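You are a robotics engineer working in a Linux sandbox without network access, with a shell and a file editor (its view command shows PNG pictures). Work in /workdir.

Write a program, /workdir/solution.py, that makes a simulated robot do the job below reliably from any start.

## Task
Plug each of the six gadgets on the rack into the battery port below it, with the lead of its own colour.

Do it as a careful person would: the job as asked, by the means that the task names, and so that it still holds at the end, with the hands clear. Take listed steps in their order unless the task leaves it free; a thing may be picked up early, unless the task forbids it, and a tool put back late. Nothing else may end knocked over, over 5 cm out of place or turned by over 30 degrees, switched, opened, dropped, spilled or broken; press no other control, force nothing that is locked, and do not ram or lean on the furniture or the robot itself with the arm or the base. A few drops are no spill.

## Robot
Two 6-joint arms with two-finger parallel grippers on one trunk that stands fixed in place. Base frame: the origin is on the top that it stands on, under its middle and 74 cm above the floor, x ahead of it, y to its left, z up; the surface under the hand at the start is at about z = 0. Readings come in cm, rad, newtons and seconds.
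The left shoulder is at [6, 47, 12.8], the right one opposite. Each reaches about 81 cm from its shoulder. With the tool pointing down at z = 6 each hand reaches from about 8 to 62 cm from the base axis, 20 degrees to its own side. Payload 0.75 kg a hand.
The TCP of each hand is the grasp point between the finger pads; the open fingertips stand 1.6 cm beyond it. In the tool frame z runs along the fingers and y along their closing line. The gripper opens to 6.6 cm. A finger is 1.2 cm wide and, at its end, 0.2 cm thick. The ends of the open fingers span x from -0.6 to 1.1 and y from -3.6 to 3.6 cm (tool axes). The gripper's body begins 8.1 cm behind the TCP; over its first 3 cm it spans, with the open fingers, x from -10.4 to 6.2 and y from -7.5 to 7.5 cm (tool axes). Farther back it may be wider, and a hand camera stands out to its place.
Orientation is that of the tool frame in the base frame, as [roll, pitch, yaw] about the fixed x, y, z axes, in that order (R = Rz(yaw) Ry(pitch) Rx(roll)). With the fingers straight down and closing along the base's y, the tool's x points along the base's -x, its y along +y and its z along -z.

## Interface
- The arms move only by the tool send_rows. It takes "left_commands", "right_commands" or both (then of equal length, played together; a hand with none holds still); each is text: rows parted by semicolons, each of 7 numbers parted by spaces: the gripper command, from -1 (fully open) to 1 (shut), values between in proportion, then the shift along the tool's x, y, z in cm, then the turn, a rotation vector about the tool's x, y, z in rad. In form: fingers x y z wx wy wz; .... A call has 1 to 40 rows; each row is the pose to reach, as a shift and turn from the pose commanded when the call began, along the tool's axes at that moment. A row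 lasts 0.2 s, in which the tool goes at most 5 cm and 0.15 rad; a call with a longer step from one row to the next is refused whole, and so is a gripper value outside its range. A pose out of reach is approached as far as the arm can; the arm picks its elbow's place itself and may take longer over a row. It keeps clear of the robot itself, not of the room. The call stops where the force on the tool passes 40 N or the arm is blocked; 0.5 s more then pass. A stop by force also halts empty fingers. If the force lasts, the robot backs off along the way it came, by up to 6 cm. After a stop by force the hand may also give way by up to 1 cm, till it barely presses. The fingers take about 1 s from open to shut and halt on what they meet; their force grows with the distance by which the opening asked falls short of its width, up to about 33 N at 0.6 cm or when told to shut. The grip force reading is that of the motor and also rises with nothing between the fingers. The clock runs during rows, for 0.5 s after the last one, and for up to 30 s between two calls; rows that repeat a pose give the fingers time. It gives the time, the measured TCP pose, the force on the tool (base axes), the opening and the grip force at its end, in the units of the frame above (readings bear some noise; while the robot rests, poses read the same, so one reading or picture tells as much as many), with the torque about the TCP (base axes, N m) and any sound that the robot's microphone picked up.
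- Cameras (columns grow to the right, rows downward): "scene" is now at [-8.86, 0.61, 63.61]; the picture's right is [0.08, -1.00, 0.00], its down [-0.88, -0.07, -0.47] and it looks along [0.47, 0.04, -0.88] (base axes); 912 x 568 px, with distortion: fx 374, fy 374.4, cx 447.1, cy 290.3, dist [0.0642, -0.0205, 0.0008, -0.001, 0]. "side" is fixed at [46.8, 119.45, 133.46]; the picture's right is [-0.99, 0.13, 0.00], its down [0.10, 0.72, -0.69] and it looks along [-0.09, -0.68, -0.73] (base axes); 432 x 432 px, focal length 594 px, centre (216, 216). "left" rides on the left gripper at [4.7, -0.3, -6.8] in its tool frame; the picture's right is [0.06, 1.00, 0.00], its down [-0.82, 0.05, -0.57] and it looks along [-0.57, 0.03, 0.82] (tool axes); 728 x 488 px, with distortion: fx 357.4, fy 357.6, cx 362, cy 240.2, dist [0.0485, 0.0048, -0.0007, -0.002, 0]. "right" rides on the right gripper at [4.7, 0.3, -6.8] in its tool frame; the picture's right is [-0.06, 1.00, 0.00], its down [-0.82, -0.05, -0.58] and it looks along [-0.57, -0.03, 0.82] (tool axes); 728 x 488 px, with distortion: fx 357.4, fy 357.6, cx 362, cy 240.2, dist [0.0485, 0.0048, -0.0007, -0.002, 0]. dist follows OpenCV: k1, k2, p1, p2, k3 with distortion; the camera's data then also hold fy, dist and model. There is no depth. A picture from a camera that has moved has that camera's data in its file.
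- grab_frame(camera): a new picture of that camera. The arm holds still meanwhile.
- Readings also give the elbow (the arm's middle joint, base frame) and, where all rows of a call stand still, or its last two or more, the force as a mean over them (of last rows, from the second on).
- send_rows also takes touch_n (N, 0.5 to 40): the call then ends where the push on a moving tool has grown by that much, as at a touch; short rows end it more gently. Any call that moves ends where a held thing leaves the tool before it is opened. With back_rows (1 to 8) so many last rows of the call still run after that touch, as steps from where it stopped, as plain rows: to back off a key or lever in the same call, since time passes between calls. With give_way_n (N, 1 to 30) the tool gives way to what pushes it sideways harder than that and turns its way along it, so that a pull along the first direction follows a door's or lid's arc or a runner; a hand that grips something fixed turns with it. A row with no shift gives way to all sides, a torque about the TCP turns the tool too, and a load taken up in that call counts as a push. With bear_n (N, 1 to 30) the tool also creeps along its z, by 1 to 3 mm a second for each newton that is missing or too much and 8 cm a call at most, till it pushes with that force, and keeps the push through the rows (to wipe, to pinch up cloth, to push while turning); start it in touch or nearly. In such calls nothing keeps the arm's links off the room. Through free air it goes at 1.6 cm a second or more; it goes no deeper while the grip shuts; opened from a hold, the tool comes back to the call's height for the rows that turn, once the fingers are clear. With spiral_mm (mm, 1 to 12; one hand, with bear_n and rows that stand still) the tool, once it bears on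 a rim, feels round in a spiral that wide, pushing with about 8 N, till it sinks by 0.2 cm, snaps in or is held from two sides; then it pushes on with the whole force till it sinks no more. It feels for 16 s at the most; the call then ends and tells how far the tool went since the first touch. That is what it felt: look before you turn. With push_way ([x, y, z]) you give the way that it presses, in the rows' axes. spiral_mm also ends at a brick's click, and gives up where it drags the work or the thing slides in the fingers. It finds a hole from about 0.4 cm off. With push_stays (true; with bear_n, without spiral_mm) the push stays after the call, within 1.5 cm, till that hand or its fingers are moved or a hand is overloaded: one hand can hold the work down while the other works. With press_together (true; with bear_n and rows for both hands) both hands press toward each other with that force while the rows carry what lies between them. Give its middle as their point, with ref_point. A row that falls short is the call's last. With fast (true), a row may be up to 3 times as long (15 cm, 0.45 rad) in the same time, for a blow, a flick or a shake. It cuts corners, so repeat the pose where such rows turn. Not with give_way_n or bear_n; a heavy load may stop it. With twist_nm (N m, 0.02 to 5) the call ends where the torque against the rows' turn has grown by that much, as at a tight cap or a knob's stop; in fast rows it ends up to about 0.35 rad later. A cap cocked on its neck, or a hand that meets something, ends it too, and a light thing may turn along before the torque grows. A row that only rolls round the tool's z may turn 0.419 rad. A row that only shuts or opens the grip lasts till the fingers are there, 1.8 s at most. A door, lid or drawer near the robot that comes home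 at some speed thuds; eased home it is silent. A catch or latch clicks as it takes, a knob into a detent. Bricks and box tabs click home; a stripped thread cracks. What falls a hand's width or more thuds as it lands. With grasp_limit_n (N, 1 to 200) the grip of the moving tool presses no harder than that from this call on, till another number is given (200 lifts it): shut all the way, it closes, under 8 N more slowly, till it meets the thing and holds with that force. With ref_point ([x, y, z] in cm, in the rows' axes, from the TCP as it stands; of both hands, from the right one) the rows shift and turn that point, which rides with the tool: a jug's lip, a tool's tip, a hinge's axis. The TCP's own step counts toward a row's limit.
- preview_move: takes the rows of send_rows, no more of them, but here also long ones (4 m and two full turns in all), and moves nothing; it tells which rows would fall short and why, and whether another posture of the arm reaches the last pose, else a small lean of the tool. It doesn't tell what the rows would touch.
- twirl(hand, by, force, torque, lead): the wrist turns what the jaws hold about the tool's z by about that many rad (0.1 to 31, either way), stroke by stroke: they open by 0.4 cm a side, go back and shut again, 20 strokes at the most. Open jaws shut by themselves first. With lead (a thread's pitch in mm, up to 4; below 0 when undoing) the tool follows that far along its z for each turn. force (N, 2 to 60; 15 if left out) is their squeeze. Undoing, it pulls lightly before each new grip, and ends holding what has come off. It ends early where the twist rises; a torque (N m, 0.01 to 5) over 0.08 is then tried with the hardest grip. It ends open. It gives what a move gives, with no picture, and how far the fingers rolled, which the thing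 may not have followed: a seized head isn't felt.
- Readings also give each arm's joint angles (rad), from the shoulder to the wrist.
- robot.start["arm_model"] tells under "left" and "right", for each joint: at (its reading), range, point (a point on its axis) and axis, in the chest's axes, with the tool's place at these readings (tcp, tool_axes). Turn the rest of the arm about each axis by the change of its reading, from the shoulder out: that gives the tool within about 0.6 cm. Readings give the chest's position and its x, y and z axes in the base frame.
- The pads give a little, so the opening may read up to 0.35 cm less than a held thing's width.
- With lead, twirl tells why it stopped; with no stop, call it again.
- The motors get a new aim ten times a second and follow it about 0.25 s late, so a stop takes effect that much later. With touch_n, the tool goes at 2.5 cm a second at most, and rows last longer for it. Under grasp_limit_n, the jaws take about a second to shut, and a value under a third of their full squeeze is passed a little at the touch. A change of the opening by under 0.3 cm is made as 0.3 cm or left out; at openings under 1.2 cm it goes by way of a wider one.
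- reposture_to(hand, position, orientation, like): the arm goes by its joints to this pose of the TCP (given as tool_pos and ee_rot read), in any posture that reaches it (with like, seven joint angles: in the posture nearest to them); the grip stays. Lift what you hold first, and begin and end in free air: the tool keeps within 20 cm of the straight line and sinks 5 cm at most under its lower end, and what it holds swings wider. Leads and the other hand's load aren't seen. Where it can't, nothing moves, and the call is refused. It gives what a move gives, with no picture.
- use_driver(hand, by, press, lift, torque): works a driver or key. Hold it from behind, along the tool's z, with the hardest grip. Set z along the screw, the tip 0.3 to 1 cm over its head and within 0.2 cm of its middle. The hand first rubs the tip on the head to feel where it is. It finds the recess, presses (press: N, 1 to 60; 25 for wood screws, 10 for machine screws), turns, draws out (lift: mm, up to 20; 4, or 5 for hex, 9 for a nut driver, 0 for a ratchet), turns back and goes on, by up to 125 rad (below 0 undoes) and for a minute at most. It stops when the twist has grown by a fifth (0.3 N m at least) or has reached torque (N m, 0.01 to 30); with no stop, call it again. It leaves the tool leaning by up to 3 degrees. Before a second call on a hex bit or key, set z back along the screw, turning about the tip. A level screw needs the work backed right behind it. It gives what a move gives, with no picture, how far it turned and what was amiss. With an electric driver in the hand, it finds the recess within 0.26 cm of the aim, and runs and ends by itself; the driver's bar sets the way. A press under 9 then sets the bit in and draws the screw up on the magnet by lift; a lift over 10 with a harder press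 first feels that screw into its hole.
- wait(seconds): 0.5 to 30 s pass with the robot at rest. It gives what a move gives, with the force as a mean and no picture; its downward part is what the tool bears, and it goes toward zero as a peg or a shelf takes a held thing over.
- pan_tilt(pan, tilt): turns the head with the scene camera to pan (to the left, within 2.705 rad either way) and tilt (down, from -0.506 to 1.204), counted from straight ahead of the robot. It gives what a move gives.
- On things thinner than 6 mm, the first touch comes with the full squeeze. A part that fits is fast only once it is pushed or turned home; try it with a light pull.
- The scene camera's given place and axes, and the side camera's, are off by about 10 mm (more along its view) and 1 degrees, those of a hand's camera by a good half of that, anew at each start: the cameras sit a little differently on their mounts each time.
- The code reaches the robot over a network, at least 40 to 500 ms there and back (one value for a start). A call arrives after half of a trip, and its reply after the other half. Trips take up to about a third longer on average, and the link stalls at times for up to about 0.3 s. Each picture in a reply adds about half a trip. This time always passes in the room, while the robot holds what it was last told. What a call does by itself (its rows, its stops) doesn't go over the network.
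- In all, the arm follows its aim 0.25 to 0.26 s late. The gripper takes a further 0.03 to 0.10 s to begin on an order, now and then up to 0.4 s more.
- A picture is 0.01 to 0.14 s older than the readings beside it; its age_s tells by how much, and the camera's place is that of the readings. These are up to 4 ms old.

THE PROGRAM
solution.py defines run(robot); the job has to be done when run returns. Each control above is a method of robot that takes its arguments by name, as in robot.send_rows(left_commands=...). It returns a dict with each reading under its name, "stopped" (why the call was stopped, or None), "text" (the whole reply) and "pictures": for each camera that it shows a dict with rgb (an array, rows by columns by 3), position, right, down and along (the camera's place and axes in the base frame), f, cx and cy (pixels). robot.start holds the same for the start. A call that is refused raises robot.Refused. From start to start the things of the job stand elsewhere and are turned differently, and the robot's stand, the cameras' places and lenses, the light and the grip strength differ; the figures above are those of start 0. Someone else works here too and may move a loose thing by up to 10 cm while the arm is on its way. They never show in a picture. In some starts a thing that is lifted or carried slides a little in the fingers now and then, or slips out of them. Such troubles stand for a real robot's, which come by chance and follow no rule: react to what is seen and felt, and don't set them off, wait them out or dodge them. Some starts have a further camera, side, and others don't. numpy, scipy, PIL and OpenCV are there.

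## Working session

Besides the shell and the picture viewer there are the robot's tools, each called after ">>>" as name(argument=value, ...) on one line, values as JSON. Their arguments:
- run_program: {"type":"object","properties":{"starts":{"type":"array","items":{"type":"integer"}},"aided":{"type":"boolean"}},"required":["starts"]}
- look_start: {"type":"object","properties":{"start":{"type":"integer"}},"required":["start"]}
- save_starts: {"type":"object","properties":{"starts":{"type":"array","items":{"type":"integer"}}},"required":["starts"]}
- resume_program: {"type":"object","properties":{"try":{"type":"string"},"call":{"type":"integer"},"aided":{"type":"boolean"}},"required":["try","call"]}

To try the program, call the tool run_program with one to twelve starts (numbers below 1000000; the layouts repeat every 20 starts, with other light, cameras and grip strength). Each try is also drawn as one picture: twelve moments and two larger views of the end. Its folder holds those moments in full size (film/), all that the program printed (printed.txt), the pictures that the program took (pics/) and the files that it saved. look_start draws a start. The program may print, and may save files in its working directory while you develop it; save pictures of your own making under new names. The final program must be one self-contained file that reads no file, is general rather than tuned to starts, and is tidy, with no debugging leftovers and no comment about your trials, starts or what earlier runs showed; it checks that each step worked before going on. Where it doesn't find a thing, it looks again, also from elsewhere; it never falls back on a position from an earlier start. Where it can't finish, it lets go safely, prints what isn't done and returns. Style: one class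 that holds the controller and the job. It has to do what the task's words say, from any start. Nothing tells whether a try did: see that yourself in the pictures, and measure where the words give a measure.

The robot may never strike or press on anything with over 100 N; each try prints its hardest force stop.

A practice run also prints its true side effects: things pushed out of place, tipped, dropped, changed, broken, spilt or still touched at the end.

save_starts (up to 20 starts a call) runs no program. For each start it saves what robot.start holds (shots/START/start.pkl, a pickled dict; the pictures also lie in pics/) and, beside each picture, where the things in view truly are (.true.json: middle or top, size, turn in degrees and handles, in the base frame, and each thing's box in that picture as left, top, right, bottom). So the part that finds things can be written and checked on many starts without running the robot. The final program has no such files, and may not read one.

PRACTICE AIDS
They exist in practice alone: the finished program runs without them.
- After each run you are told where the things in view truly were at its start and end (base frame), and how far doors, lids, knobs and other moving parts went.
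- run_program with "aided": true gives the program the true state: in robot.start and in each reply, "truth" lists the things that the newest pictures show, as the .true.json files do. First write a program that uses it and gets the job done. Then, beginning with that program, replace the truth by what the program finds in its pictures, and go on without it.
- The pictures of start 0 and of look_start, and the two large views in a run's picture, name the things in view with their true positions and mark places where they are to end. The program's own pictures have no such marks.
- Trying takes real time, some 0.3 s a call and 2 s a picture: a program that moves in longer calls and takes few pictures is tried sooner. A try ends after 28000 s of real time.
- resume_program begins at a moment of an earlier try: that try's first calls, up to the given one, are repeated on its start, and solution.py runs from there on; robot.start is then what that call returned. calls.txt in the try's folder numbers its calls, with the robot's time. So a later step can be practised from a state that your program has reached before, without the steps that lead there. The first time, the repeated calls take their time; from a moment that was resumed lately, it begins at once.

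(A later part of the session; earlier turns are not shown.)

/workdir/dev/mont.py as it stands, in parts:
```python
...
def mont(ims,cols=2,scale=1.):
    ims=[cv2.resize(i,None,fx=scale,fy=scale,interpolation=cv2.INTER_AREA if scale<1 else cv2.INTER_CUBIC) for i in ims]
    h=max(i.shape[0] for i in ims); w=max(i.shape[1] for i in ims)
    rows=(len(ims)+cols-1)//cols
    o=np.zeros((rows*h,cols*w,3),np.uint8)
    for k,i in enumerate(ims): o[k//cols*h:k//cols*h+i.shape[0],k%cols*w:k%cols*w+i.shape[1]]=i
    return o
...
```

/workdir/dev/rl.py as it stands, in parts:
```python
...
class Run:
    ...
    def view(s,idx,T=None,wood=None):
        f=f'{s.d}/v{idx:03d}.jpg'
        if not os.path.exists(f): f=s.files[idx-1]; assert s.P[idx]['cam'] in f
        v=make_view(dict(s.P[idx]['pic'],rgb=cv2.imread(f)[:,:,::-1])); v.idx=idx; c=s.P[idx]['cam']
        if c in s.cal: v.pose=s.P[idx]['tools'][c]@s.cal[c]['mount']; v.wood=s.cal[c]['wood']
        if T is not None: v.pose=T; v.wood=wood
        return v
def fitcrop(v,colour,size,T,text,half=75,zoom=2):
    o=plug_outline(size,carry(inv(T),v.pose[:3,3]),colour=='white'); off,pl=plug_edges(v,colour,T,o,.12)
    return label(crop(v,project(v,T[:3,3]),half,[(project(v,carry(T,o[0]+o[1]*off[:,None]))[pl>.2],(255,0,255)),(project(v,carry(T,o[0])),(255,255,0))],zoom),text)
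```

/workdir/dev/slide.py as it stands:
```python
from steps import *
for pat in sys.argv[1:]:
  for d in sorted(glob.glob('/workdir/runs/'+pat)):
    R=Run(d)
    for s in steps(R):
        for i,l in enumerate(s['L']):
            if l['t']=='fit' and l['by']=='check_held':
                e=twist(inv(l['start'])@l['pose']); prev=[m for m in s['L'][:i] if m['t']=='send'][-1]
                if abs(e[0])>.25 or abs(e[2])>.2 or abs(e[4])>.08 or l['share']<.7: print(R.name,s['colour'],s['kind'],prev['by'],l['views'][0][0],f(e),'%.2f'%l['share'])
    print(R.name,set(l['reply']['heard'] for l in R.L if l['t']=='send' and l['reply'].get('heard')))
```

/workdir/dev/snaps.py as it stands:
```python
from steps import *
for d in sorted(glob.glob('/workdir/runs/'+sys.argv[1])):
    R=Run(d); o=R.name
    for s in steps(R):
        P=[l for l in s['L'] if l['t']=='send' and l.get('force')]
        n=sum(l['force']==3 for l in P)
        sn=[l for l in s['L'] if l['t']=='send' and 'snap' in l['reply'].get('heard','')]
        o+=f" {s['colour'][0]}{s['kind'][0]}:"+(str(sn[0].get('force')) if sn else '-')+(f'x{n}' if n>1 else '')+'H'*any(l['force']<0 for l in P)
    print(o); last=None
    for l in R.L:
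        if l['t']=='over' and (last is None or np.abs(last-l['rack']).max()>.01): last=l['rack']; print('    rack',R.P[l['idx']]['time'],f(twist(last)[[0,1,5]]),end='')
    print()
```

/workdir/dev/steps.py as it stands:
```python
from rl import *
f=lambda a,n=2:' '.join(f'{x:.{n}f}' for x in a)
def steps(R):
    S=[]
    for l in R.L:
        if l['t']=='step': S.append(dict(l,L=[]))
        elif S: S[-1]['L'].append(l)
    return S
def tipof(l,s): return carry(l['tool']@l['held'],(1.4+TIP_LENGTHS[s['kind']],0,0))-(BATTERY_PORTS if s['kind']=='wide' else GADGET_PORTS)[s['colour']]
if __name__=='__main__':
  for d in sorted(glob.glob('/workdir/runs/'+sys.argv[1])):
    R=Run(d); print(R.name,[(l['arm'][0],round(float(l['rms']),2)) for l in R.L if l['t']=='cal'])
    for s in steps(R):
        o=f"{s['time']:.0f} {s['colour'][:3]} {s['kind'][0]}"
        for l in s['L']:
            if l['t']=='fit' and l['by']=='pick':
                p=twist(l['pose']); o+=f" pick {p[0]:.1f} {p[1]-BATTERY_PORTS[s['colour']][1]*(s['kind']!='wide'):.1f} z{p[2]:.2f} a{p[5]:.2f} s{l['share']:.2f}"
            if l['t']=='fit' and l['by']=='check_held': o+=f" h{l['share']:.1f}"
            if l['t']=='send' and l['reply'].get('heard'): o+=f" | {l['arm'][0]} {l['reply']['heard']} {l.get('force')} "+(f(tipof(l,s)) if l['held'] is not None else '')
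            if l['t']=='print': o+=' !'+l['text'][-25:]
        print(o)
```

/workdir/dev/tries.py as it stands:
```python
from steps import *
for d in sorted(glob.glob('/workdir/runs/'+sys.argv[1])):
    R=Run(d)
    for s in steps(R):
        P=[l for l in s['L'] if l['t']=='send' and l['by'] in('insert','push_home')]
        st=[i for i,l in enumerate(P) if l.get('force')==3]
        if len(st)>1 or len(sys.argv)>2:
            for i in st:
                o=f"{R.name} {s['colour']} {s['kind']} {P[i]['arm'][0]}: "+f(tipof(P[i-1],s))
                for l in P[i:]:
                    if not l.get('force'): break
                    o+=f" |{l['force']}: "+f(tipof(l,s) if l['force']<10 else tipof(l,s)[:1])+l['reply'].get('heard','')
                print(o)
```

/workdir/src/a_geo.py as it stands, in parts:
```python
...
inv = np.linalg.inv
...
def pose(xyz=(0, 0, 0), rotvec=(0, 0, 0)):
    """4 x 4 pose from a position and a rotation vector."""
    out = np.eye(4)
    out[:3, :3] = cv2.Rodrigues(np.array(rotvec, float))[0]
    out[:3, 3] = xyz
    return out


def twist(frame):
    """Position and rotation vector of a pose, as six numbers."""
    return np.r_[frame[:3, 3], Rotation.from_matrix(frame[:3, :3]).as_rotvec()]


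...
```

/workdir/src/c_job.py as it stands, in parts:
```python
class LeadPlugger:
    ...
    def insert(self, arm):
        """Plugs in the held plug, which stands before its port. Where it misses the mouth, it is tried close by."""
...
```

>>> run_program(starts=[44,45,47,49,50,52,53,54,56,2,26,37], aided=true)

```text
start 44: the program ran to its end; ended at 1141 s after 627 calls; force stops 0; side effects: none; picture: runs/015_start44/film.png
truly, at the start (base frame, cm): orange lead middle [29.0, 28.5, 0.9]; orange wide plug middle [42.7, 29.8, 1.2], turned -89.0 degrees; orange round plug middle [35.2, 26.9, 1.2], turned -89.0 degrees; red lead middle [26.9, -36.9, 0.9]; red wide plug middle [40.6, -35.4, 1.2], turned -88.0 degrees; red narrow plug middle [33.0, -38.4, 1.2], turned -88.0 degrees; blue lead middle [28.8, 40.7, 0.9]; blue wide plug middle [42.5, 42.0, 1.2], turned -89.0 degrees; blue narrow plug middle [34.9, 39.1, 1.2], turned -89.0 degrees; white lead middle [27.1, -43.0, 0.9]; white wide plug middle [40.8, -41.5, 1.2], turned -88.0 degrees; white narrow plug middle [33.2, -44.5, 1.2], turned -88.0 degrees; green lead middle [28.9, 34.6, 0.9]; green wide plug middle [42.6, 35.9, 1.2], turned -89.0 degrees; green narrow plug middle [35.0, 33.0, 1.2], turned -89.0 degrees; yellow lead middle [26.7, -30.8, 0.9]
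truly, at the end (base frame, cm): orange lead middle [23.0, 12.5, 4.4]; orange wide plug middle [29.6, 15.4, 3.0], turned -92.0 degrees; orange round plug middle [33.5, 15.3, 8.9], turned -90.0 degrees; red lead middle [22.9, 6.2, 3.8]; red wide plug middle [29.5, 9.0, 3.0], turned -93.0 degrees; red narrow plug middle [33.2, 8.9, 7.9], turned -90.0 degrees; blue lead middle [22.9, -1.5, 3.8]; blue wide plug middle [29.5, 1.4, 3.0], turned -92.0 degrees; blue narrow plug middle [33.2, 1.2, 7.9], turned -89.0 degrees; white lead middle [23.1, -9.2, 3.9]; white wide plug middle [29.4, -6.0, 3.0], turned -92.0 degrees; white narrow plug middle [33.1, -6.2, 8.1], turned -89.0 degrees; green lead middle [22.8, -15.7, 3.1]; green wide plug middle [29.3, -13.2, 3.0], turned -95.0 degrees; green narrow plug middle [33.0, -13.5, 7.9], turned -86.0 degrees; yellow lead middle [22.7, -23.4, 4.2]
556 green narrow plug: it does not go in
1141 All six gadgets are plugged in.

start 45: the program ran to its end; ended at 785 s after 433 calls; force stops 0; side effects: none; picture: runs/015_start45/film.png
truly, at the start (base frame, cm): orange lead middle [32.1, 27.5, 0.9]; orange wide plug middle [45.8, 29.1, 1.2], turned -88.0 degrees; orange round plug middle [38.3, 26.0, 1.2], turned -88.0 degrees; red lead middle [32.8, -37.2, 0.9]; red wide plug middle [46.5, -36.5, 1.2], turned -92.0 degrees; red narrow plug middle [38.7, -39.1, 1.2], turned -92.0 degrees; blue lead middle [31.7, 39.8, 0.9]; blue wide plug middle [45.4, 41.3, 1.2], turned -88.0 degrees; blue narrow plug middle [37.8, 38.2, 1.2], turned -88.0 degrees; white lead middle [32.6, -43.2, 0.9]; white wide plug middle [46.4, -42.6, 1.2], turned -92.0 degrees; white narrow plug middle [38.5, -45.2, 1.2],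 turned -92.0 degrees; green lead middle [31.9, 33.7, 0.9]; green wide plug middle [45.6, 35.2, 1.2], turned -88.0 degrees; green narrow plug middle [38.0, 32.1, 1.2], turned -88.0 degrees; yellow lead middle [32.9, -31.1, 0.9]
truly, at the end (base frame, cm): orange lead middle [26.6, 13.0, 4.2]; orange wide plug middle [33.3, 15.9, 3.0], turned -92.0 degrees; orange round plug middle [37.0, 15.8, 8.8], turned -91.0 degrees; red lead middle [26.5, 6.8, 3.7]; red wide plug middle [33.2, 9.5, 3.0], turned -92.0 degrees; red narrow plug middle [36.9, 9.3, 7.9], turned -89.0 degrees; blue lead middle [26.5, -1.0, 3.8]; blue wide plug middle [33.1, 1.9, 3.0], turned -91.0 degrees; blue narrow plug middle [36.8, 1.8, 7.9], turned -89.0 degrees; white lead middle [26.4, -8.3, 4.1]; white wide plug middle [33.0, -5.4, 3.0], turned -92.0 degrees; white narrow plug middle [36.7, -5.6, 8.1], turned -89.0 degrees; green lead middle [26.4, -15.7, 3.6]; green wide plug middle [32.9, -12.7, 3.0], turned -92.0 degrees; green narrow plug middle [36.6, -12.9, 7.9], turned -88.0 degrees; yellow lead middle [26.2, -22.7, 4.1]
785 All six gadgets are plugged in.

start 47: the program ran to its end; ended at 926 s after 461 calls; force stops 0; side effects: none; picture: runs/015_start47/film.png
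truly, at the start (base frame, cm): orange lead middle [31.0, 26.8, 0.9]; orange wide plug middle [44.8, 27.5, 1.2], turned -92.0 degrees; orange round plug middle [37.1, 24.9, 1.2], turned -92.0 degrees; red lead middle [34.9, -37.2, 0.9]; red wide plug middle [48.6, -35.7, 1.2], turned -89.0 degrees; red narrow plug middle [40.9, -38.7, 1.2], turned -88.0 degrees; blue lead middle [31.4, 39.1, 0.9]; blue wide plug middle [45.2, 39.6, 1.2], turned -92.0 degrees; blue narrow plug middle [37.4, 37.1, 1.2], turned -92.0 degrees; white lead middle [35.1, -43.2, 0.9]; white wide plug middle [48.8, -41.8, 1.2], turned -89.0 degrees; white narrow plug middle [41.1, -44.8, 1.2], turned -88.0 degrees; green lead middle [31.2, 33.0, 0.9]; green wide plug middle [45.0, 33.5, 1.2], turned -92.0 degrees; green narrow plug middle [37.1, 31.0, 1.2], turned -92.0 degrees; yellow lead middle [34.7, -31.1, 0.9]
truly, at the end (base frame, cm): orange lead middle [28.8, 13.9, 4.2]; orange wide plug middle [35.5, 16.5, 3.0], turned -95.0 degrees; orange round plug middle [39.3, 16.2, 8.8], turned -94.0 degrees; red lead middle [28.3, 7.9, 3.6]; red wide plug middle [35.1, 10.2, 3.0], turned -98.0 degrees; red narrow plug middle [38.8, 9.8, 7.9], turned -90.0 degrees; blue lead middle [28.0, 0.0, 3.7]; blue wide plug middle [34.7, 2.5, 3.0], turned -95.0 degrees; blue narrow plug middle [38.4, 2.2, 7.9], turned -91.0 degrees; white lead middle [27.5, -7.3, 4.2]; white wide plug middle [34.2, -4.8, 3.0], turned -95.0 degrees; white narrow plug middle [37.9, -5.1, 8.1], turned -92.0 degrees; green lead middle [27.2, -14.8, 3.5]; green wide plug middle [33.8, -12.1, 3.0], turned -95.0 degrees; green narrow plug middle [37.4, -12.6, 7.9], turned -90.0 degrees; yellow lead middle [26.7, -22.1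, 4.3]
926 All six gadgets are plugged in.

start 49: the program ran to its end; ended at 1116 s after 506 calls; force stops 0; side effects: none; picture: runs/015_start49/film.png
truly, at the start (base frame, cm): orange lead middle [33.6, 27.0, 0.9]; orange wide plug middle [47.3, 28.4, 1.2], turned -89.0 degrees; orange round plug middle [39.8, 25.4, 1.2], turned -89.0 degrees; red lead middle [31.5, -37.1, 0.9]; red wide plug middle [45.2, -36.1, 1.2], turned -90.0 degrees; red narrow plug middle [37.5, -38.8, 1.2], turned -90.0 degrees; blue lead middle [33.3, 39.2, 0.9]; blue wide plug middle [47.0, 40.6, 1.2], turned -89.0 degrees; blue narrow plug middle [39.4, 37.6, 1.2], turned -89.0 degrees; white lead middle [31.4, -43.1, 0.9]; white wide plug middle [45.2, -42.2, 1.2], turned -90.0 degrees; white narrow plug middle [37.4, -44.9, 1.2], turned -90.0 degrees; green lead middle [33.5, 33.1, 0.9]; green wide plug middle [47.2, 34.5, 1.2], turned -89.0 degrees; green narrow plug middle [39.5, 31.5, 1.2], turned -89.0 degrees; yellow lead middle [31.5, -31.0, 0.9]
truly, at the end (base frame, cm): orange lead middle [24.2, 11.6, 4.3]; orange wide plug middle [30.3, 15.2, 3.0], turned -86.0 degrees; orange round plug middle [34.2, 15.5, 8.8], turned -84.0 degrees; red lead middle [24.5, 5.5, 3.7]; red wide plug middle [31.0, 8.8, 3.0], turned -86.0 degrees; red narrow plug middle [34.7, 9.1, 7.9], turned -82.0 degrees; blue lead middle [25.3, -2.2, 3.7]; blue wide plug middle [31.6, 1.3, 3.0], turned -88.0 degrees; blue narrow plug middle [35.3, 1.4, 7.9], turned -81.0 degrees; white lead middle [26.1, -9.6, 3.9]; white wide plug middle [32.2, -5.9, 3.0], turned -90.0 degrees; white narrow plug middle [36.0, -5.9, 8.1], turned -80.0 degrees; green lead middle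 [26.7, -16.5, 3.6]; green wide plug middle [33.0, -13.2, 3.0], turned -88.0 degrees; green narrow plug middle [36.7, -13.2, 7.9], turned -82.0 degrees; yellow lead middle [27.4, -24.0, 4.1]
1116 All six gadgets are plugged in.

start 50: the program ran to its end; ended at 966 s after 446 calls; force stops 0; side effects: none; picture: runs/015_start50/film.png
truly, at the start (base frame, cm): orange lead middle [31.5, 27.2, 0.9]; orange wide plug middle [45.2, 28.8, 1.2], turned -88.0 degrees; orange round plug middle [37.7, 25.7, 1.2], turned -88.0 degrees; red lead middle [35.5, -37.3, 0.9]; red wide plug middle [49.2, -36.6, 1.2], turned -92.0 degrees; red narrow plug middle [41.4, -39.2, 1.2], turned -91.0 degrees; blue lead middle [31.0, 39.4, 0.9]; blue wide plug middle [44.7, 41.0, 1.2], turned -88.0 degrees; blue narrow plug middle [37.1, 37.9, 1.2], turned -88.0 degrees; white lead middle [35.3, -43.4, 0.9]; white wide plug middle [49.1, -42.7, 1.2], turned -92.0 degrees; white narrow plug middle [41.3, -45.3, 1.2], turned -91.0 degrees; green lead middle [31.2, 33.3, 0.9]; green wide plug middle [44.9, 34.9, 1.2], turned -88.0 degrees; green narrow plug middle [37.3, 31.8, 1.2], turned -88.0 degrees; yellow lead middle [35.6, -31.2, 0.9]
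truly, at the end (base frame, cm): orange lead middle [22.2, 12.3, 4.4]; orange wide plug middle [28.5, 15.8, 3.0], turned -85.0 degrees; orange round plug middle [32.4, 16.2, 8.9], turned -85.0 degrees; red lead middle [22.7, 6.1, 3.8]; red wide plug middle [29.1, 9.5, 3.0], turned -86.0 degrees; red narrow plug middle [32.8, 9.8, 7.9], turned -83.0 degrees; blue lead middle [23.5, -1.4, 3.7]; blue wide plug middle [29.7, 2.0, 3.0], turned -88.0 degrees; blue narrow plug middle [33.5, 2.1, 7.9], turned -82.0 degrees; white lead middle [24.2, -9.0, 4.1]; white wide plug middle [30.5, -5.4, 3.0], turned -86.0 degrees; white narrow plug middle [34.1, -5.2, 8.1], turned -82.0 degrees; green lead middle [24.7, -15.8, 3.6]; green wide plug middle [31.1, -12.6, 3.0], turned -87.0 degrees; green narrow plug middle [34.8, -12.5, 7.9], turned -81.0 degrees; yellow lead middle [25.6, -23.5, 4.2]
966 All six gadgets are plugged in.

start 52: the program ran to its end; ended at 902 s after 477 calls; force stops 0; side effects: none; picture: runs/015_start52/film.png
truly, at the start (base frame, cm): orange lead middle [34.1, 28.5, 0.9]; orange wide plug middle [47.8, 28.5, 1.2], turned -95.0 degrees; orange round plug middle [40.0, 26.3, 1.2], turned -95.0 degrees; red lead middle [32.1, -35.9, 0.9]; red wide plug middle [45.9, -35.9, 1.2], turned -95.0 degrees; red narrow plug middle [37.9, -38.1, 1.2], turned -94.0 degrees; blue lead middle [35.1, 40.7, 0.9]; blue wide plug middle [48.9, 40.6, 1.2], turned -95.0 degrees; blue narrow plug middle [40.9, 38.5, 1.2], turned -95.0 degrees; white lead middle [31.6, -41.9, 0.9]; white wide plug middle [45.4, -42.0, 1.2], turned -95.0 degrees; white narrow plug middle [37.5, -44.2, 1.2], turned -95.0 degrees; green lead middle [34.6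, 34.7, 0.9]; green wide plug middle [48.4, 34.5, 1.2], turned -95.0 degrees; green narrow plug middle [40.4, 32.4, 1.2], turned -95.0 degrees; yellow lead middle [32.6, -29.8, 0.9]
truly, at the end (base frame, cm): orange lead middle [26.3, 12.8, 4.2]; orange wide plug middle [32.7, 15.8, 3.0], turned -91.0 degrees; orange round plug middle [36.7, 15.7, 8.8], turned -90.0 degrees; red lead middle [26.2, 6.5, 3.8]; red wide plug middle [32.8, 9.4, 3.0], turned -92.0 degrees; red narrow plug middle [36.5, 9.3, 7.9], turned -88.0 degrees; blue lead middle [26.2, -0.9, 3.9]; blue wide plug middle [32.7, 1.8, 3.0], turned -92.0 degrees; blue narrow plug middle [36.5, 1.8, 7.9], turned -89.0 degrees; white lead middle [26.3, -8.5, 4.0]; white wide plug middle [32.8, -5.5, 3.0], turned -92.0 degrees; white narrow plug middle [36.5, -5.8, 8.1], turned -87.0 degrees; green lead middle [26.2, -15.5, 3.6]; green wide plug middle [32.8, -12.7, 3.0], turned -94.0 degrees; green narrow plug middle [36.5, -13.0, 7.9], turned -86.0 degrees; yellow lead middle [26.1, -22.9, 4.0]
902 All six gadgets are plugged in.

start 53: the program ran to its end; ended at 1088 s after 592 calls; force stops 0; side effects: none; picture: runs/015_start53/film.png
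truly, at the start (base frame, cm): orange lead middle [35.1, 21.4, 0.9]; orange wide plug middle [48.3, 25.4, 1.2], turned -78.0 degrees; orange round plug middle [41.5, 21.0, 1.2], turned -78.0 degrees; red lead middle [34.0, -42.4, 0.9]; red wide plug middle [47.7, -40.8, 1.2], turned -88.0 degrees; red narrow plug middle [40.1, -43.9, 1.2], turned -88.0 degrees; blue lead middle [32.5, 33.3, 0.9]; blue wide plug middle [45.7, 37.3, 1.2], turned -78.0 degrees; blue narrow plug middle [38.7, 32.9, 1.2], turned -78.0 degrees; white lead middle [34.3, -48.4, 0.9]; white wide plug middle [47.9, -46.9, 1.2], turned -88.0 degrees; white narrow plug middle [40.3, -50.0, 1.2], turned -88.0 degrees; green lead middle [33.8, 27.4, 0.9]; green wide plug middle [47.0, 31.3, 1.2], turned -78.0 degrees; green narrow plug middle [40.0, 27.0, 1.2], turned -78.0 degrees; yellow lead middle [33.8, -36.3, 0.9]
truly, at the end (base frame, cm): orange lead middle [28.0, 6.9, 4.4]; orange wide plug middle [34.5, 10.0, 3.0], turned -89.0 degrees; orange round plug middle [38.4, 10.1, 8.9], turned -89.0 degrees; red lead middle [28.0, 0.6, 3.5]; red wide plug middle [34.7, 3.6, 3.0], turned -91.0 degrees; red narrow plug middle [38.4, 3.5, 7.8], turned -84.0 degrees; blue lead middle [28.4, -7.1, 3.7]; blue wide plug middle [34.8, -3.9, 3.0], turned -93.0 degrees; blue narrow plug middle [38.6, -4.1, 7.9], turned -86.0 degrees; white lead middle [28.7, -14.5, 4.0]; white wide plug middle [35.1, -11.3, 3.0], turned -90.0 degrees; white narrow plug middle [38.8, -11.4, 8.1], turned -86.0 degrees; green lead middle [29.0, -21.9, 3.6]; green wide plug middle [35.3, -18.5, 3.0], turned -92.0 degrees; green narrow plug middle [39.0, -18.8, 7.9], turned -84.0 degrees; yellow lead middle [29.0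, -28.9, 4.2]
205 yellow wide plug: it does not go in
1088 All six gadgets are plugged in.

start 54: the program ran to its end; ended at 915 s after 474 calls; force stops 1, the hardest at 40 N; side effects: none; picture: runs/015_start54/film.png
truly, at the start (base frame, cm): orange lead middle [34.3, 27.4, 0.9]; orange wide plug middle [48.0, 28.6, 1.2], turned -90.0 degrees; orange round plug middle [40.5, 25.7, 1.2], turned -89.0 degrees; red lead middle [35.5, -35.9, 0.9]; red wide plug middle [49.2, -35.7, 1.2], turned -94.0 degrees; red narrow plug middle [41.3, -38.0, 1.2], turned -94.0 degrees; blue lead middle [34.2, 39.6, 0.9]; blue wide plug middle [47.9, 40.8, 1.2], turned -90.0 degrees; blue narrow plug middle [40.2, 37.9, 1.2], turned -89.0 degrees; white lead middle [35.1, -41.9, 0.9]; white wide plug middle [48.8, -41.8, 1.2], turned -94.0 degrees; white narrow plug middle [40.9, -44.1, 1.2], turned -94.0 degrees; green lead middle [34.2, 33.6, 0.9]; green wide plug middle [48.0, 34.7, 1.2], turned -90.0 degrees; green narrow plug middle [40.3, 31.8, 1.2], turned -89.0 degrees; yellow lead middle [35.9, -29.8, 0.9]
truly, at the end (base frame, cm): orange lead middle [25.4, 13.3, 4.2]; orange wide plug middle [31.8, 16.5, 3.0], turned -88.0 degrees; orange round plug middle [35.7, 16.7, 8.8], turned -87.0 degrees; red lead middle [25.5, 7.1, 3.7]; red wide plug middle [32.1, 10.2, 3.0], turned -91.0 degrees; red narrow plug middle [35.8, 10.2, 7.9], turned -85.0 degrees; blue lead middle [26.0, -0.6, 3.8]; blue wide plug middle [32.5, 2.6, 3.0], turned -89.0 degrees; blue narrow plug middle [36.2, 2.6, 7.9], turned -84.0 degrees; white lead middle [26.4, -7.8, 4.0]; white wide plug middle [32.7, -4.6, 3.0], turned -92.0 degrees; white narrow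 plug middle [36.5, -4.7, 8.1], turned -86.0 degrees; green lead middle [27.0, -15.5, 3.3]; green wide plug middle [33.2, -12.0, 3.0], turned -90.0 degrees; green narrow plug middle [36.8, -12.1, 7.9], turned -82.0 degrees; yellow lead middle [18.8, -18.5, 0.8]
300 yellow wide plug: stopped in row 5 (right hand): the held thing left the tool; the commanded pose is now the measured one
322 yellow wide plug: the left hand cannot reach [-1.4 52.5  8.8]
340 yellow wide plug: it is not to be seen
915 Not plugged in: yellow wide plug, yellow round plug

start 56: the program ran to its end; ended at 846 s after 432 calls; force stops 0; side effects: none; picture: runs/015_start56/film.png
truly, at the start (base frame, cm): orange lead middle [35.8, 28.0, 0.9]; orange wide plug middle [49.3, 30.8, 1.2], turned -83.0 degrees; orange round plug middle [42.1, 27.1, 1.2], turned -83.0 degrees; red lead middle [34.5, -36.8, 0.9]; red wide plug middle [48.2, -35.3, 1.2], turned -89.0 degrees; red narrow plug middle [40.6, -38.3, 1.2], turned -88.0 degrees; blue lead middle [34.2, 40.1, 0.9]; blue wide plug middle [47.7, 42.9, 1.2], turned -83.0 degrees; blue narrow plug middle [40.4, 39.1, 1.2], turned -83.0 degrees; white lead middle [34.7, -42.8, 0.9]; white wide plug middle [48.4, -41.4, 1.2], turned -89.0 degrees; white narrow plug middle [40.7, -44.4, 1.2], turned -88.0 degrees; green lead middle [35.0, 34.1, 0.9]; green wide plug middle [48.5, 36.9, 1.2], turned -83.0 degrees; green narrow plug middle [41.2, 33.1, 1.2], turned -83.0 degrees; yellow lead middle [34.4, -30.7, 0.9]
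truly, at the end (base frame, cm): orange lead middle [27.9, 13.5, 4.2]; orange wide plug middle [34.4, 16.7, 3.0], turned -89.0 degrees; orange round plug middle [38.2, 16.7, 8.8], turned -88.0 degrees; red lead middle [28.1, 7.1, 3.8]; red wide plug middle [34.6, 10.3, 3.0], turned -90.0 degrees; red narrow plug middle [38.2, 10.3, 7.9], turned -88.0 degrees; blue lead middle [28.3, -0.5, 3.7]; blue wide plug middle [34.7, 2.7, 3.0], turned -90.0 degrees; blue narrow plug middle [38.4, 2.6, 7.9], turned -87.0 degrees; white lead middle [28.4, -7.8, 4.0]; white wide plug middle [34.9, -4.6, 3.0], turned -91.0 degrees; white narrow plug middle [38.6, -4.8, 8.1], turned -86.0 degrees; green lead middle [28.7, -15.1, 3.6]; green wide plug middle [35.1, -11.9, 3.0], turned -91.0 degrees; green narrow plug middle [38.8, -12.1, 7.9], turned -87.0 degrees; yellow lead middle [28.8, -22.5, 4.1]
846 All six gadgets are plugged in.

start 2: the program ran to its end; ended at 883 s after 465 calls; force stops 0; side effects: none; picture: runs/015_start2/film.png
truly, at the start (base frame, cm): orange lead middle [33.8, 17.7, 0.9]; orange wide plug middle [47.4, 19.7, 1.2], turned -86.0 degrees; orange round plug middle [40.1, 16.4, 1.2], turned -86.0 degrees; red lead middle [31.2, -46.0, 0.9]; red wide plug middle [45.0, -45.8, 1.2], turned -94.0 degrees; red narrow plug middle [37.1, -48.1, 1.2], turned -94.0 degrees; blue lead middle [33.0, 29.9, 0.9]; blue wide plug middle [46.6, 31.8, 1.2], turned -86.0 degrees; blue narrow plug middle [39.1, 28.5, 1.2], turned -86.0 degrees; white lead middle [30.8, -52.0, 0.9]; white wide plug middle [44.6, -51.9, 1.2], turned -94.0 degrees; white narrow plug middle [36.7, -54.2, 1.2], turned -94.0 degrees; green lead middle [33.4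, 23.8, 0.9]; green wide plug middle [47.0, 25.8, 1.2], turned -86.0 degrees; green narrow plug middle [39.5, 22.5, 1.2], turned -86.0 degrees; yellow lead middle [31.7, -39.9, 0.9]
truly, at the end (base frame, cm): orange lead middle [27.8, 3.9, 4.2]; orange wide plug middle [34.4, 6.9, 3.0], turned -90.0 degrees; orange round plug middle [38.2, 7.0, 8.8], turned -88.0 degrees; red lead middle [27.9, -2.4, 3.6]; red wide plug middle [34.5, 0.5, 3.0], turned -91.0 degrees; red narrow plug middle [38.2, 0.5, 7.9], turned -87.0 degrees; blue lead middle [28.3, -10.3, 3.6]; blue wide plug middle [34.6, -7.0, 3.0], turned -93.0 degrees; blue narrow plug middle [38.4, -7.2, 7.9], turned -85.0 degrees; white lead middle [28.5, -17.7, 4.0]; white wide plug middle [34.9, -14.4, 3.0], turned -90.0 degrees; white narrow plug middle [38.6, -14.5, 8.1], turned -87.0 degrees; green lead middle [28.7, -25.0, 3.6]; green wide plug middle [35.0, -21.6, 3.0], turned -93.0 degrees; green narrow plug middle [38.7, -21.8, 7.9], turned -84.0 degrees; yellow lead middle [28.7, -31.9, 4.1]
565 blue wide plug: the left hand has not arrived
883 All six gadgets are plugged in.

start 26: the program ran to its end; ended at 815 s after 453 calls; force stops 0; side effects: none; picture: runs/015_start26/film.png
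truly, at the start (base frame, cm): orange lead middle [25.8, 39.7, 0.9]; orange wide plug middle [39.6, 39.4, 1.2], turned -96.0 degrees; orange round plug middle [31.8, 37.4, 1.2], turned -96.0 degrees; red lead middle [27.6, -26.4, 0.9]; red wide plug middle [41.4, -25.9, 1.2], turned -92.0 degrees; red narrow plug middle [33.5, -28.4, 1.2], turned -92.0 degrees; blue lead middle [27.1, 51.9, 0.9]; blue wide plug middle [40.8, 51.5, 1.2], turned -96.0 degrees; blue narrow plug middle [32.9, 49.5, 1.2], turned -96.0 degrees; white lead middle [27.4, -32.5, 0.9]; white wide plug middle [41.1, -32.0, 1.2], turned -92.0 degrees; white narrow plug middle [33.3, -34.5, 1.2], turned -92.0 degrees; green lead middle [26.5, 45.8, 0.9]; green wide plug middle [40.2, 45.5, 1.2], turned -96.0 degrees; green narrow plug middle [32.2, 43.5, 1.2], turned -96.0 degrees; yellow lead middle [27.9, -20.4, 0.9]
truly, at the end (base frame, cm): orange lead middle [18.6, 23.6, 4.4]; orange wide plug middle [25.1, 26.7, 3.0], turned -90.0 degrees; orange round plug middle [29.0, 26.8, 8.9], turned -89.0 degrees; red lead middle [18.7, 17.3, 3.8]; red wide plug middle [25.2, 20.3, 3.0], turned -92.0 degrees; red narrow plug middle [29.0, 20.4, 7.9], turned -88.0 degrees; blue lead middle [19.0, 9.7, 4.0]; blue wide plug middle [25.5, 12.7, 3.0], turned -90.0 degrees; blue narrow plug middle [29.2, 12.7, 7.9], turned -87.0 degrees; white lead middle [19.2, 2.3, 4.1]; white wide plug middle [25.8, 5.4, 3.0], turned -90.0 degrees; white narrow plug middle [29.5, 5.3, 8.1], turned -86.0 degrees; green lead middle [19.8, -4.9, 3.1]; green wide plug middle [26.0, -1.9, 3.0], turned -91.0 degrees; green narrow plug middle [29.7, -2.0, 7.9], turned -87.0 degrees; yellow lead middle [19.8, -12.4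, 4.2]
814 All six gadgets are plugged in.

start 37: the program ran to its end; ended at 870 s after 472 calls; force stops 0; side effects: none; picture: runs/015_start37/film.png
truly, at the start (base frame, cm): orange lead middle [33.6, 23.1, 0.9]; orange wide plug middle [47.4, 23.0, 1.2], turned -95.0 degrees; orange round plug middle [39.6, 20.8, 1.2], turned -95.0 degrees; red lead middle [34.0, -41.0, 0.9]; red wide plug middle [47.7, -39.6, 1.2], turned -89.0 degrees; red narrow plug middle [40.0, -42.6, 1.2], turned -89.0 degrees; blue lead middle [34.7, 35.3, 0.9]; blue wide plug middle [48.4, 35.1, 1.2], turned -95.0 degrees; blue narrow plug middle [40.5, 33.0, 1.2], turned -95.0 degrees; white lead middle [34.1, -47.1, 0.9]; white wide plug middle [47.8, -45.7, 1.2], turned -89.0 degrees; white narrow plug middle [40.1, -48.7, 1.2], turned -89.0 degrees; green lead middle [34.2, 29.2, 0.9]; green wide plug middle [47.9, 29.1, 1.2], turned -95.0 degrees; green narrow plug middle [40.0, 26.9, 1.2], turned -95.0 degrees; yellow lead middle [33.8, -35.0, 0.9]
truly, at the end (base frame, cm): orange lead middle [27.5, 7.5, 4.3]; orange wide plug middle [33.8, 10.9, 3.0], turned -88.0 degrees; orange round plug middle [37.7, 11.0, 8.8], turned -86.0 degrees; red lead middle [27.7, 1.3, 3.8]; red wide plug middle [34.2, 4.5, 3.0], turned -89.0 degrees; red narrow plug middle [37.9, 4.7, 7.9], turned -86.0 degrees; blue lead middle [28.3, -6.4, 3.7]; blue wide plug middle [34.6, -3.2, 3.0], turned -88.0 degrees; blue narrow plug middle [38.3, -3.1, 7.9], turned -85.0 degrees; white lead middle [28.7, -13.8, 4.0]; white wide plug middle [35.0, -10.4, 3.0], turned -89.0 degrees; white narrow plug middle [38.7, -10.4, 8.1], turned -85.0 degrees; green lead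 middle [29.1, -21.0, 3.7]; green wide plug middle [35.4, -17.7, 3.0], turned -89.0 degrees; green narrow plug middle [39.1, -17.7, 7.9], turned -84.0 degrees; yellow lead middle [29.4, -28.1, 4.1]
870 All six gadgets are plugged in.
```

```bash
cd /workdir && cp -r src /workdir/src_v015 && python3 dev/snaps.py '015*' && python3 dev/tries.py '015*' | cut -c1-210; python3 dev/slide.py '015*' | grep -v "pick"
```

```text
015_2 yw:18H yr:12H gw:NoneH gn:15 ww:15 wn:12 bw:NoneH bn:12 rw:15 rn:15 ow:18H or:12H
    rack 60.5 35.73 -11.78 0.06    rack 707.0 36.79 -11.12 0.02
015_26 rw:15 yw:18H yr:21H gw:15 gn:12 ww:18 wn:12 bw:18 bn:12 rn:12 ow:18H or:18H
    rack 55.7 28.86 7.50 0.04
015_37 yw:15H yr:21H gw:18H gn:15 ww:18 wn:15 bw:15 bn:15 rw:18H rn:12 ow:21H or:15H
    rack 56.4 37.90 -7.15 0.04
015_44 yw:18H yr:18H gw:12 gn:-x5H gn:12x2H ww:15 wn:12 bw:18 bn:15 rw:15 rn:12 ow:21H or:15H
    rack 56.0 30.90 -3.82 -0.02
015_45 rw:15 yw:18H yr:15H gw:15 gn:12 ww:18 wn:12 bw:18 bn:12 rn:15 ow:21H or:12H
    rack 56.7 33.52 -0.76 0.01
015_47 rw:18H yw:21H yr:21H gw:15 gn:12x2 ww:15 wn:18 bw:18 bn:12x2 rn:12 ow:15H or:12H
    rack 65.3 35.24 -3.66 -0.08
015_49 yw:21H yr:12H gw:21H gn:18H ww:21H wn:12 bw:24H bn:21H rw:15 rn:18x2H ow:21H or:15H
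    rack 71.6 33.39 -3.95 0.10
015_50 yw:21H yr:18H gw:15 gn:15x2 ww:18 wn:12 bw:15 bn:15 rw:18H rn:12 ow:15H or:21H
    rack 70.8 33.00 -2.67 0.10
015_52 rw:15 yw:8x2H yr:15H gw:18H gn:12 ww:18 wn:15 bw:12 bn:15 rn:15 ow:15H or:15H
    rack 62.4 34.94 -2.43 0.03    rack 279.9 33.94 -2.46 -0.00
015_53 yw:-x5H yw:18H yr:12H gw:18H gn:15 ww:15 wn:12 bw:18 bn:12 rw:21H rn:15x2 ow:15H or:15H
    rack 59.6 36.06 -9.41 0.03
015_54 rw:-8H yw:-x2H yw:- yw:- gw:15 gn:15 ww:15 wn:18 bw:18 bn:15 rn:12x2 ow:18H or:21H
    rack 61.3 34.77 -2.67 0.05
015_56 rw:15 yw:18H yr:12H gw:18H gn:12 ww:18 wn:15 bw:15 bn:18 rn:15 ow:18H or:15H
    rack 61.8 36.68 -0.18 0.03
015_44 green narrow r: -2.63 -0.15 0.01 |3: 0.93 -0.39 0.23 |8: 1.07 -0.45 0.25 |12: 1.08 |15: 1.09 |18: 1.11 |21: 1.11 |24: 1.11 |27: 1.12 |30: 1.12
015_44 green narrow r: -2.36 0.15 0.66 |3: -0.28 0.14 -0.16 |8: -0.13 0.05 -0.15 |12: -0.12 |15: -0.12 |18: -0.10 |21: -0.09 |24: -0.08 |27: -0.03 |30: 0.00
015_44 green narrow r: -2.37 0.10 0.32 |3: 0.05 0.13 0.09 |8: 0.06 0.14 0.12 |12: 0.06 |15: 0.07
015_44 green narrow r: -2.65 -0.01 0.10 |3: 0.91 -0.01 0.11 |8: 1.08 -0.05 0.18 |12: 1.07 |15: 1.08 |18: 1.10 |21: 1.10 |24: 1.10 |27: 1.10 |30: 1.11
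015_44 green narrow r: -2.44 0.59 0.75 |3: 0.16 -0.35 0.07 |8: 0.16 -0.35 0.01 |12: 0.16 |15: 0.16
015_44 green narrow r: 0.76 -0.10 -0.07 |3: 0.38 -0.13 0.01 |8: 0.39 -0.13 0.01 |12: 0.39 |15: 0.40 |18: 0.42 |21: 0.42 |24: 0.42 |27: 0.43 |30: 0.43
015_44 green narrow r: -2.39 0.18 0.72 |3: 0.25 -0.10 -0.17 |8: 0.44 -0.02 -0.16 |12: 0.78snap
015_47 green narrow r: 0.86 -0.09 -0.07 |3: 0.27 -0.17 -0.00 |8: 0.28 -0.13 -0.01 |12: 0.28 |15: 0.29
015_47 green narrow r: -2.55 0.06 -0.13 |3: 0.30 -0.07 -0.20 |8: 0.51 0.00 -0.15 |12: 0.87snap
015_47 blue narrow l: 0.83 0.13 -0.13 |3: 0.18 0.12 0.10 |8: 0.19 0.15 0.06 |12: 0.18 |15: 0.19
015_47 blue narrow l: -2.61 0.02 -0.00 |3: 0.26 0.10 -0.23 |8: 0.42 0.09 -0.17 |12: 0.76snap
015_49 red narrow l: 0.78 0.09 -0.34 |3: 0.19 0.00 0.12 |8: 0.18 0.02 0.13 |12: 0.18 |15: 0.19
015_49 red narrow l: -2.68 0.10 -0.11 |3: 0.22 0.03 -0.30 |8: 0.30 0.04 -0.17 |12: 0.41 |15: 0.48 |18: 0.78snap
015_50 green narrow r: 0.79 -0.10 -0.09 |3: 0.19 -0.06 -0.08 |8: 0.19 -0.04 -0.10 |12: 0.20 |15: 0.20
015_50 green narrow r: -2.63 -0.00 -0.15 |3: 0.20 -0.00 -0.26 |8: 0.34 0.04 -0.15 |12: 0.41 |15: 0.79snap
015_52 yellow wide r: -0.64 0.04 -0.22 |3: 0.16 0.01 -0.09 |8: 0.24 0.04 -0.08 |12: 0.37 |15: 0.52 |18: 0.64 |21: 0.81 |24: 1.02 |27: 1.45 |30: 1.44
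015_52 yellow wide r: -0.55 0.13 0.55 |3: -0.82 0.07 -0.20 |8: -0.65 0.11 -0.20snap
015_53 yellow wide r: -2.39 -0.19 0.06 |3: -0.03 -0.07 -0.09 |8: -0.02 -0.06 -0.09 |12: 0.02 |15: 0.05 |18: 0.13 |21: 0.19 |24: 0.45 |27: 1.75
015_53 yellow wide r: -2.48 0.05 -0.00 |3: 0.79 -0.49 -0.07 |8: 1.67 -0.84 0.14
015_53 yellow wide r: -2.38 -0.08 -0.10 |3: 0.71 -0.32 0.39 |8: 1.71 -0.94 0.72
015_53 yellow wide r: -2.28 0.09 0.34 |3: 0.60 -0.03 0.12 |8: 1.68 -0.58 0.46
015_53 yellow wide r: -2.40 0.30 -0.02 |3: 0.59 -0.58 0.06 |8: 1.66 -1.10 0.23
015_53 red narrow l: 0.71 -0.01 -0.28 |3: 0.18 0.22 -0.02 |8: 0.18 0.05 0.10 |12: 0.19 |15: 0.20
015_53 red narrow l: -2.65 -0.03 -0.00 |3: 0.20 -0.09 -0.40 |8: 0.45 -0.03 -0.24 |12: 0.59 |15: 0.71snap
015_54 yellow wide r: -0.97 0.44 0.66 |3: 0.02 -0.05 -0.01 |8: 0.25 -0.00 0.10 |12: 0.29 |15: 0.42 |18: 0.53 |21: 0.66 |24: 1.15 |27: 1.68
015_54 yellow wide r: -2.44 -0.01 -0.06 |3: 0.15 0.04 -0.19 |8: 0.37 -0.00 -0.05 |12: 0.54 |15: 0.64 |18: 0.80 |21: 0.85 |24: 0.87 |27: 0.88 |30: 0.87
015_54 red narrow l: 0.79 0.01 0.08 |3: 0.19 0.08 0.02 |8: 0.20 0.12 0.01 |12: 0.20 |15: 0.20
015_54 red narrow l: -2.50 -0.03 0.00 |3: 0.28 0.02 -0.07 |8: 0.48 0.08 0.13 |12: 0.79snap
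015_2 {'snap'}
015_26 white narrow connect 72 -0.01 -0.01 0.02 -0.00 -0.01 0.00 0.67
015_26 {'snap'}
015_37 {'snap'}
015_44 green narrow connect 46 0.33 -0.01 0.08 -0.00 0.34 -0.00 0.92
015_44 green narrow insert 48 -1.03 0.04 0.32 0.00 -0.11 -0.00 0.66
015_44 green narrow insert 50 0.24 0.01 0.10 -0.00 -0.38 0.03 0.80
015_44 green narrow insert 52 0.39 -0.07 -0.70 -0.00 0.37 -0.03 0.88
015_44 green narrow insert 54 -0.40 0.00 -0.01 -0.00 -0.27 0.01 0.94
015_44 green narrow connect 60 0.12 -0.00 0.06 -0.00 0.17 -0.01 0.91
015_44 green narrow insert 62 -0.20 -0.00 0.02 -0.00 -0.11 0.01 0.93
015_44 white narrow connect 74 0.03 0.00 -0.01 0.00 -0.02 0.00 0.59
015_44 {'snap'}
015_45 {'snap'}
015_47 {'snap'}
015_49 {'snap'}
015_50 {'snap'}
015_52 yellow wide insert 36 -0.62 -0.00 -0.27 -0.00 0.14 0.00 0.71
015_52 white narrow connect 70 0.01 0.00 0.00 0.00 -0.02 0.00 0.58
015_52 {'snap'}
015_53 yellow wide insert 26 -0.54 0.02 0.25 0.00 0.05 0.01 0.33
015_53 yellow wide insert 28 -0.55 -0.00 0.26 0.00 0.05 0.01 0.33
015_53 yellow wide insert 30 -0.55 -0.01 0.27 0.00 0.06 0.01 0.33
015_53 yellow wide insert 32 -0.55 -0.01 0.26 0.00 0.05 0.01 0.30
015_53 {'snap'}
015_54 yellow wide insert 36 -1.07 -0.02 -0.39 -0.00 0.13 0.02 0.94
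015_54 {'snap'}
015_56 white narrow connect 68 0.01 -0.00 -0.00 0.00 -0.01 -0.00 0.68
015_56 {'snap'}
```

```bash
cd /workdir && cat > /tmp/b.py <<'E'
import sys; sys.path.insert(0,'/workdir/dev')
from steps import *
ims=[]
for n,I in (('015_start44',(43,44,46,48)),('015_start53',(21,22,24,26)),('015_start52',(31,32,34,36)),('015_start54',(31,32,34,36))):
  R=Run(n)
  for l in R.fits:
    i=l['views'][0][0]
    if i in I:
        v=R.view(i); h=twist(inv(R.P[i]['tools'][R.P[i]['cam']])@l['pose']@pose(rotvec=(0,np.pi,0)))
        ims.append(fitcrop(v,l['colour'],l['size'],l['pose'],f"{R.name} {i} s{l['share']:.2f} "+f(h[[0,2,4]]),110,1.6))
cv2.imwrite('/tmp/b.png',mont(ims,4))
E
python3 /tmp/b.py
```

```text
(no output)
```

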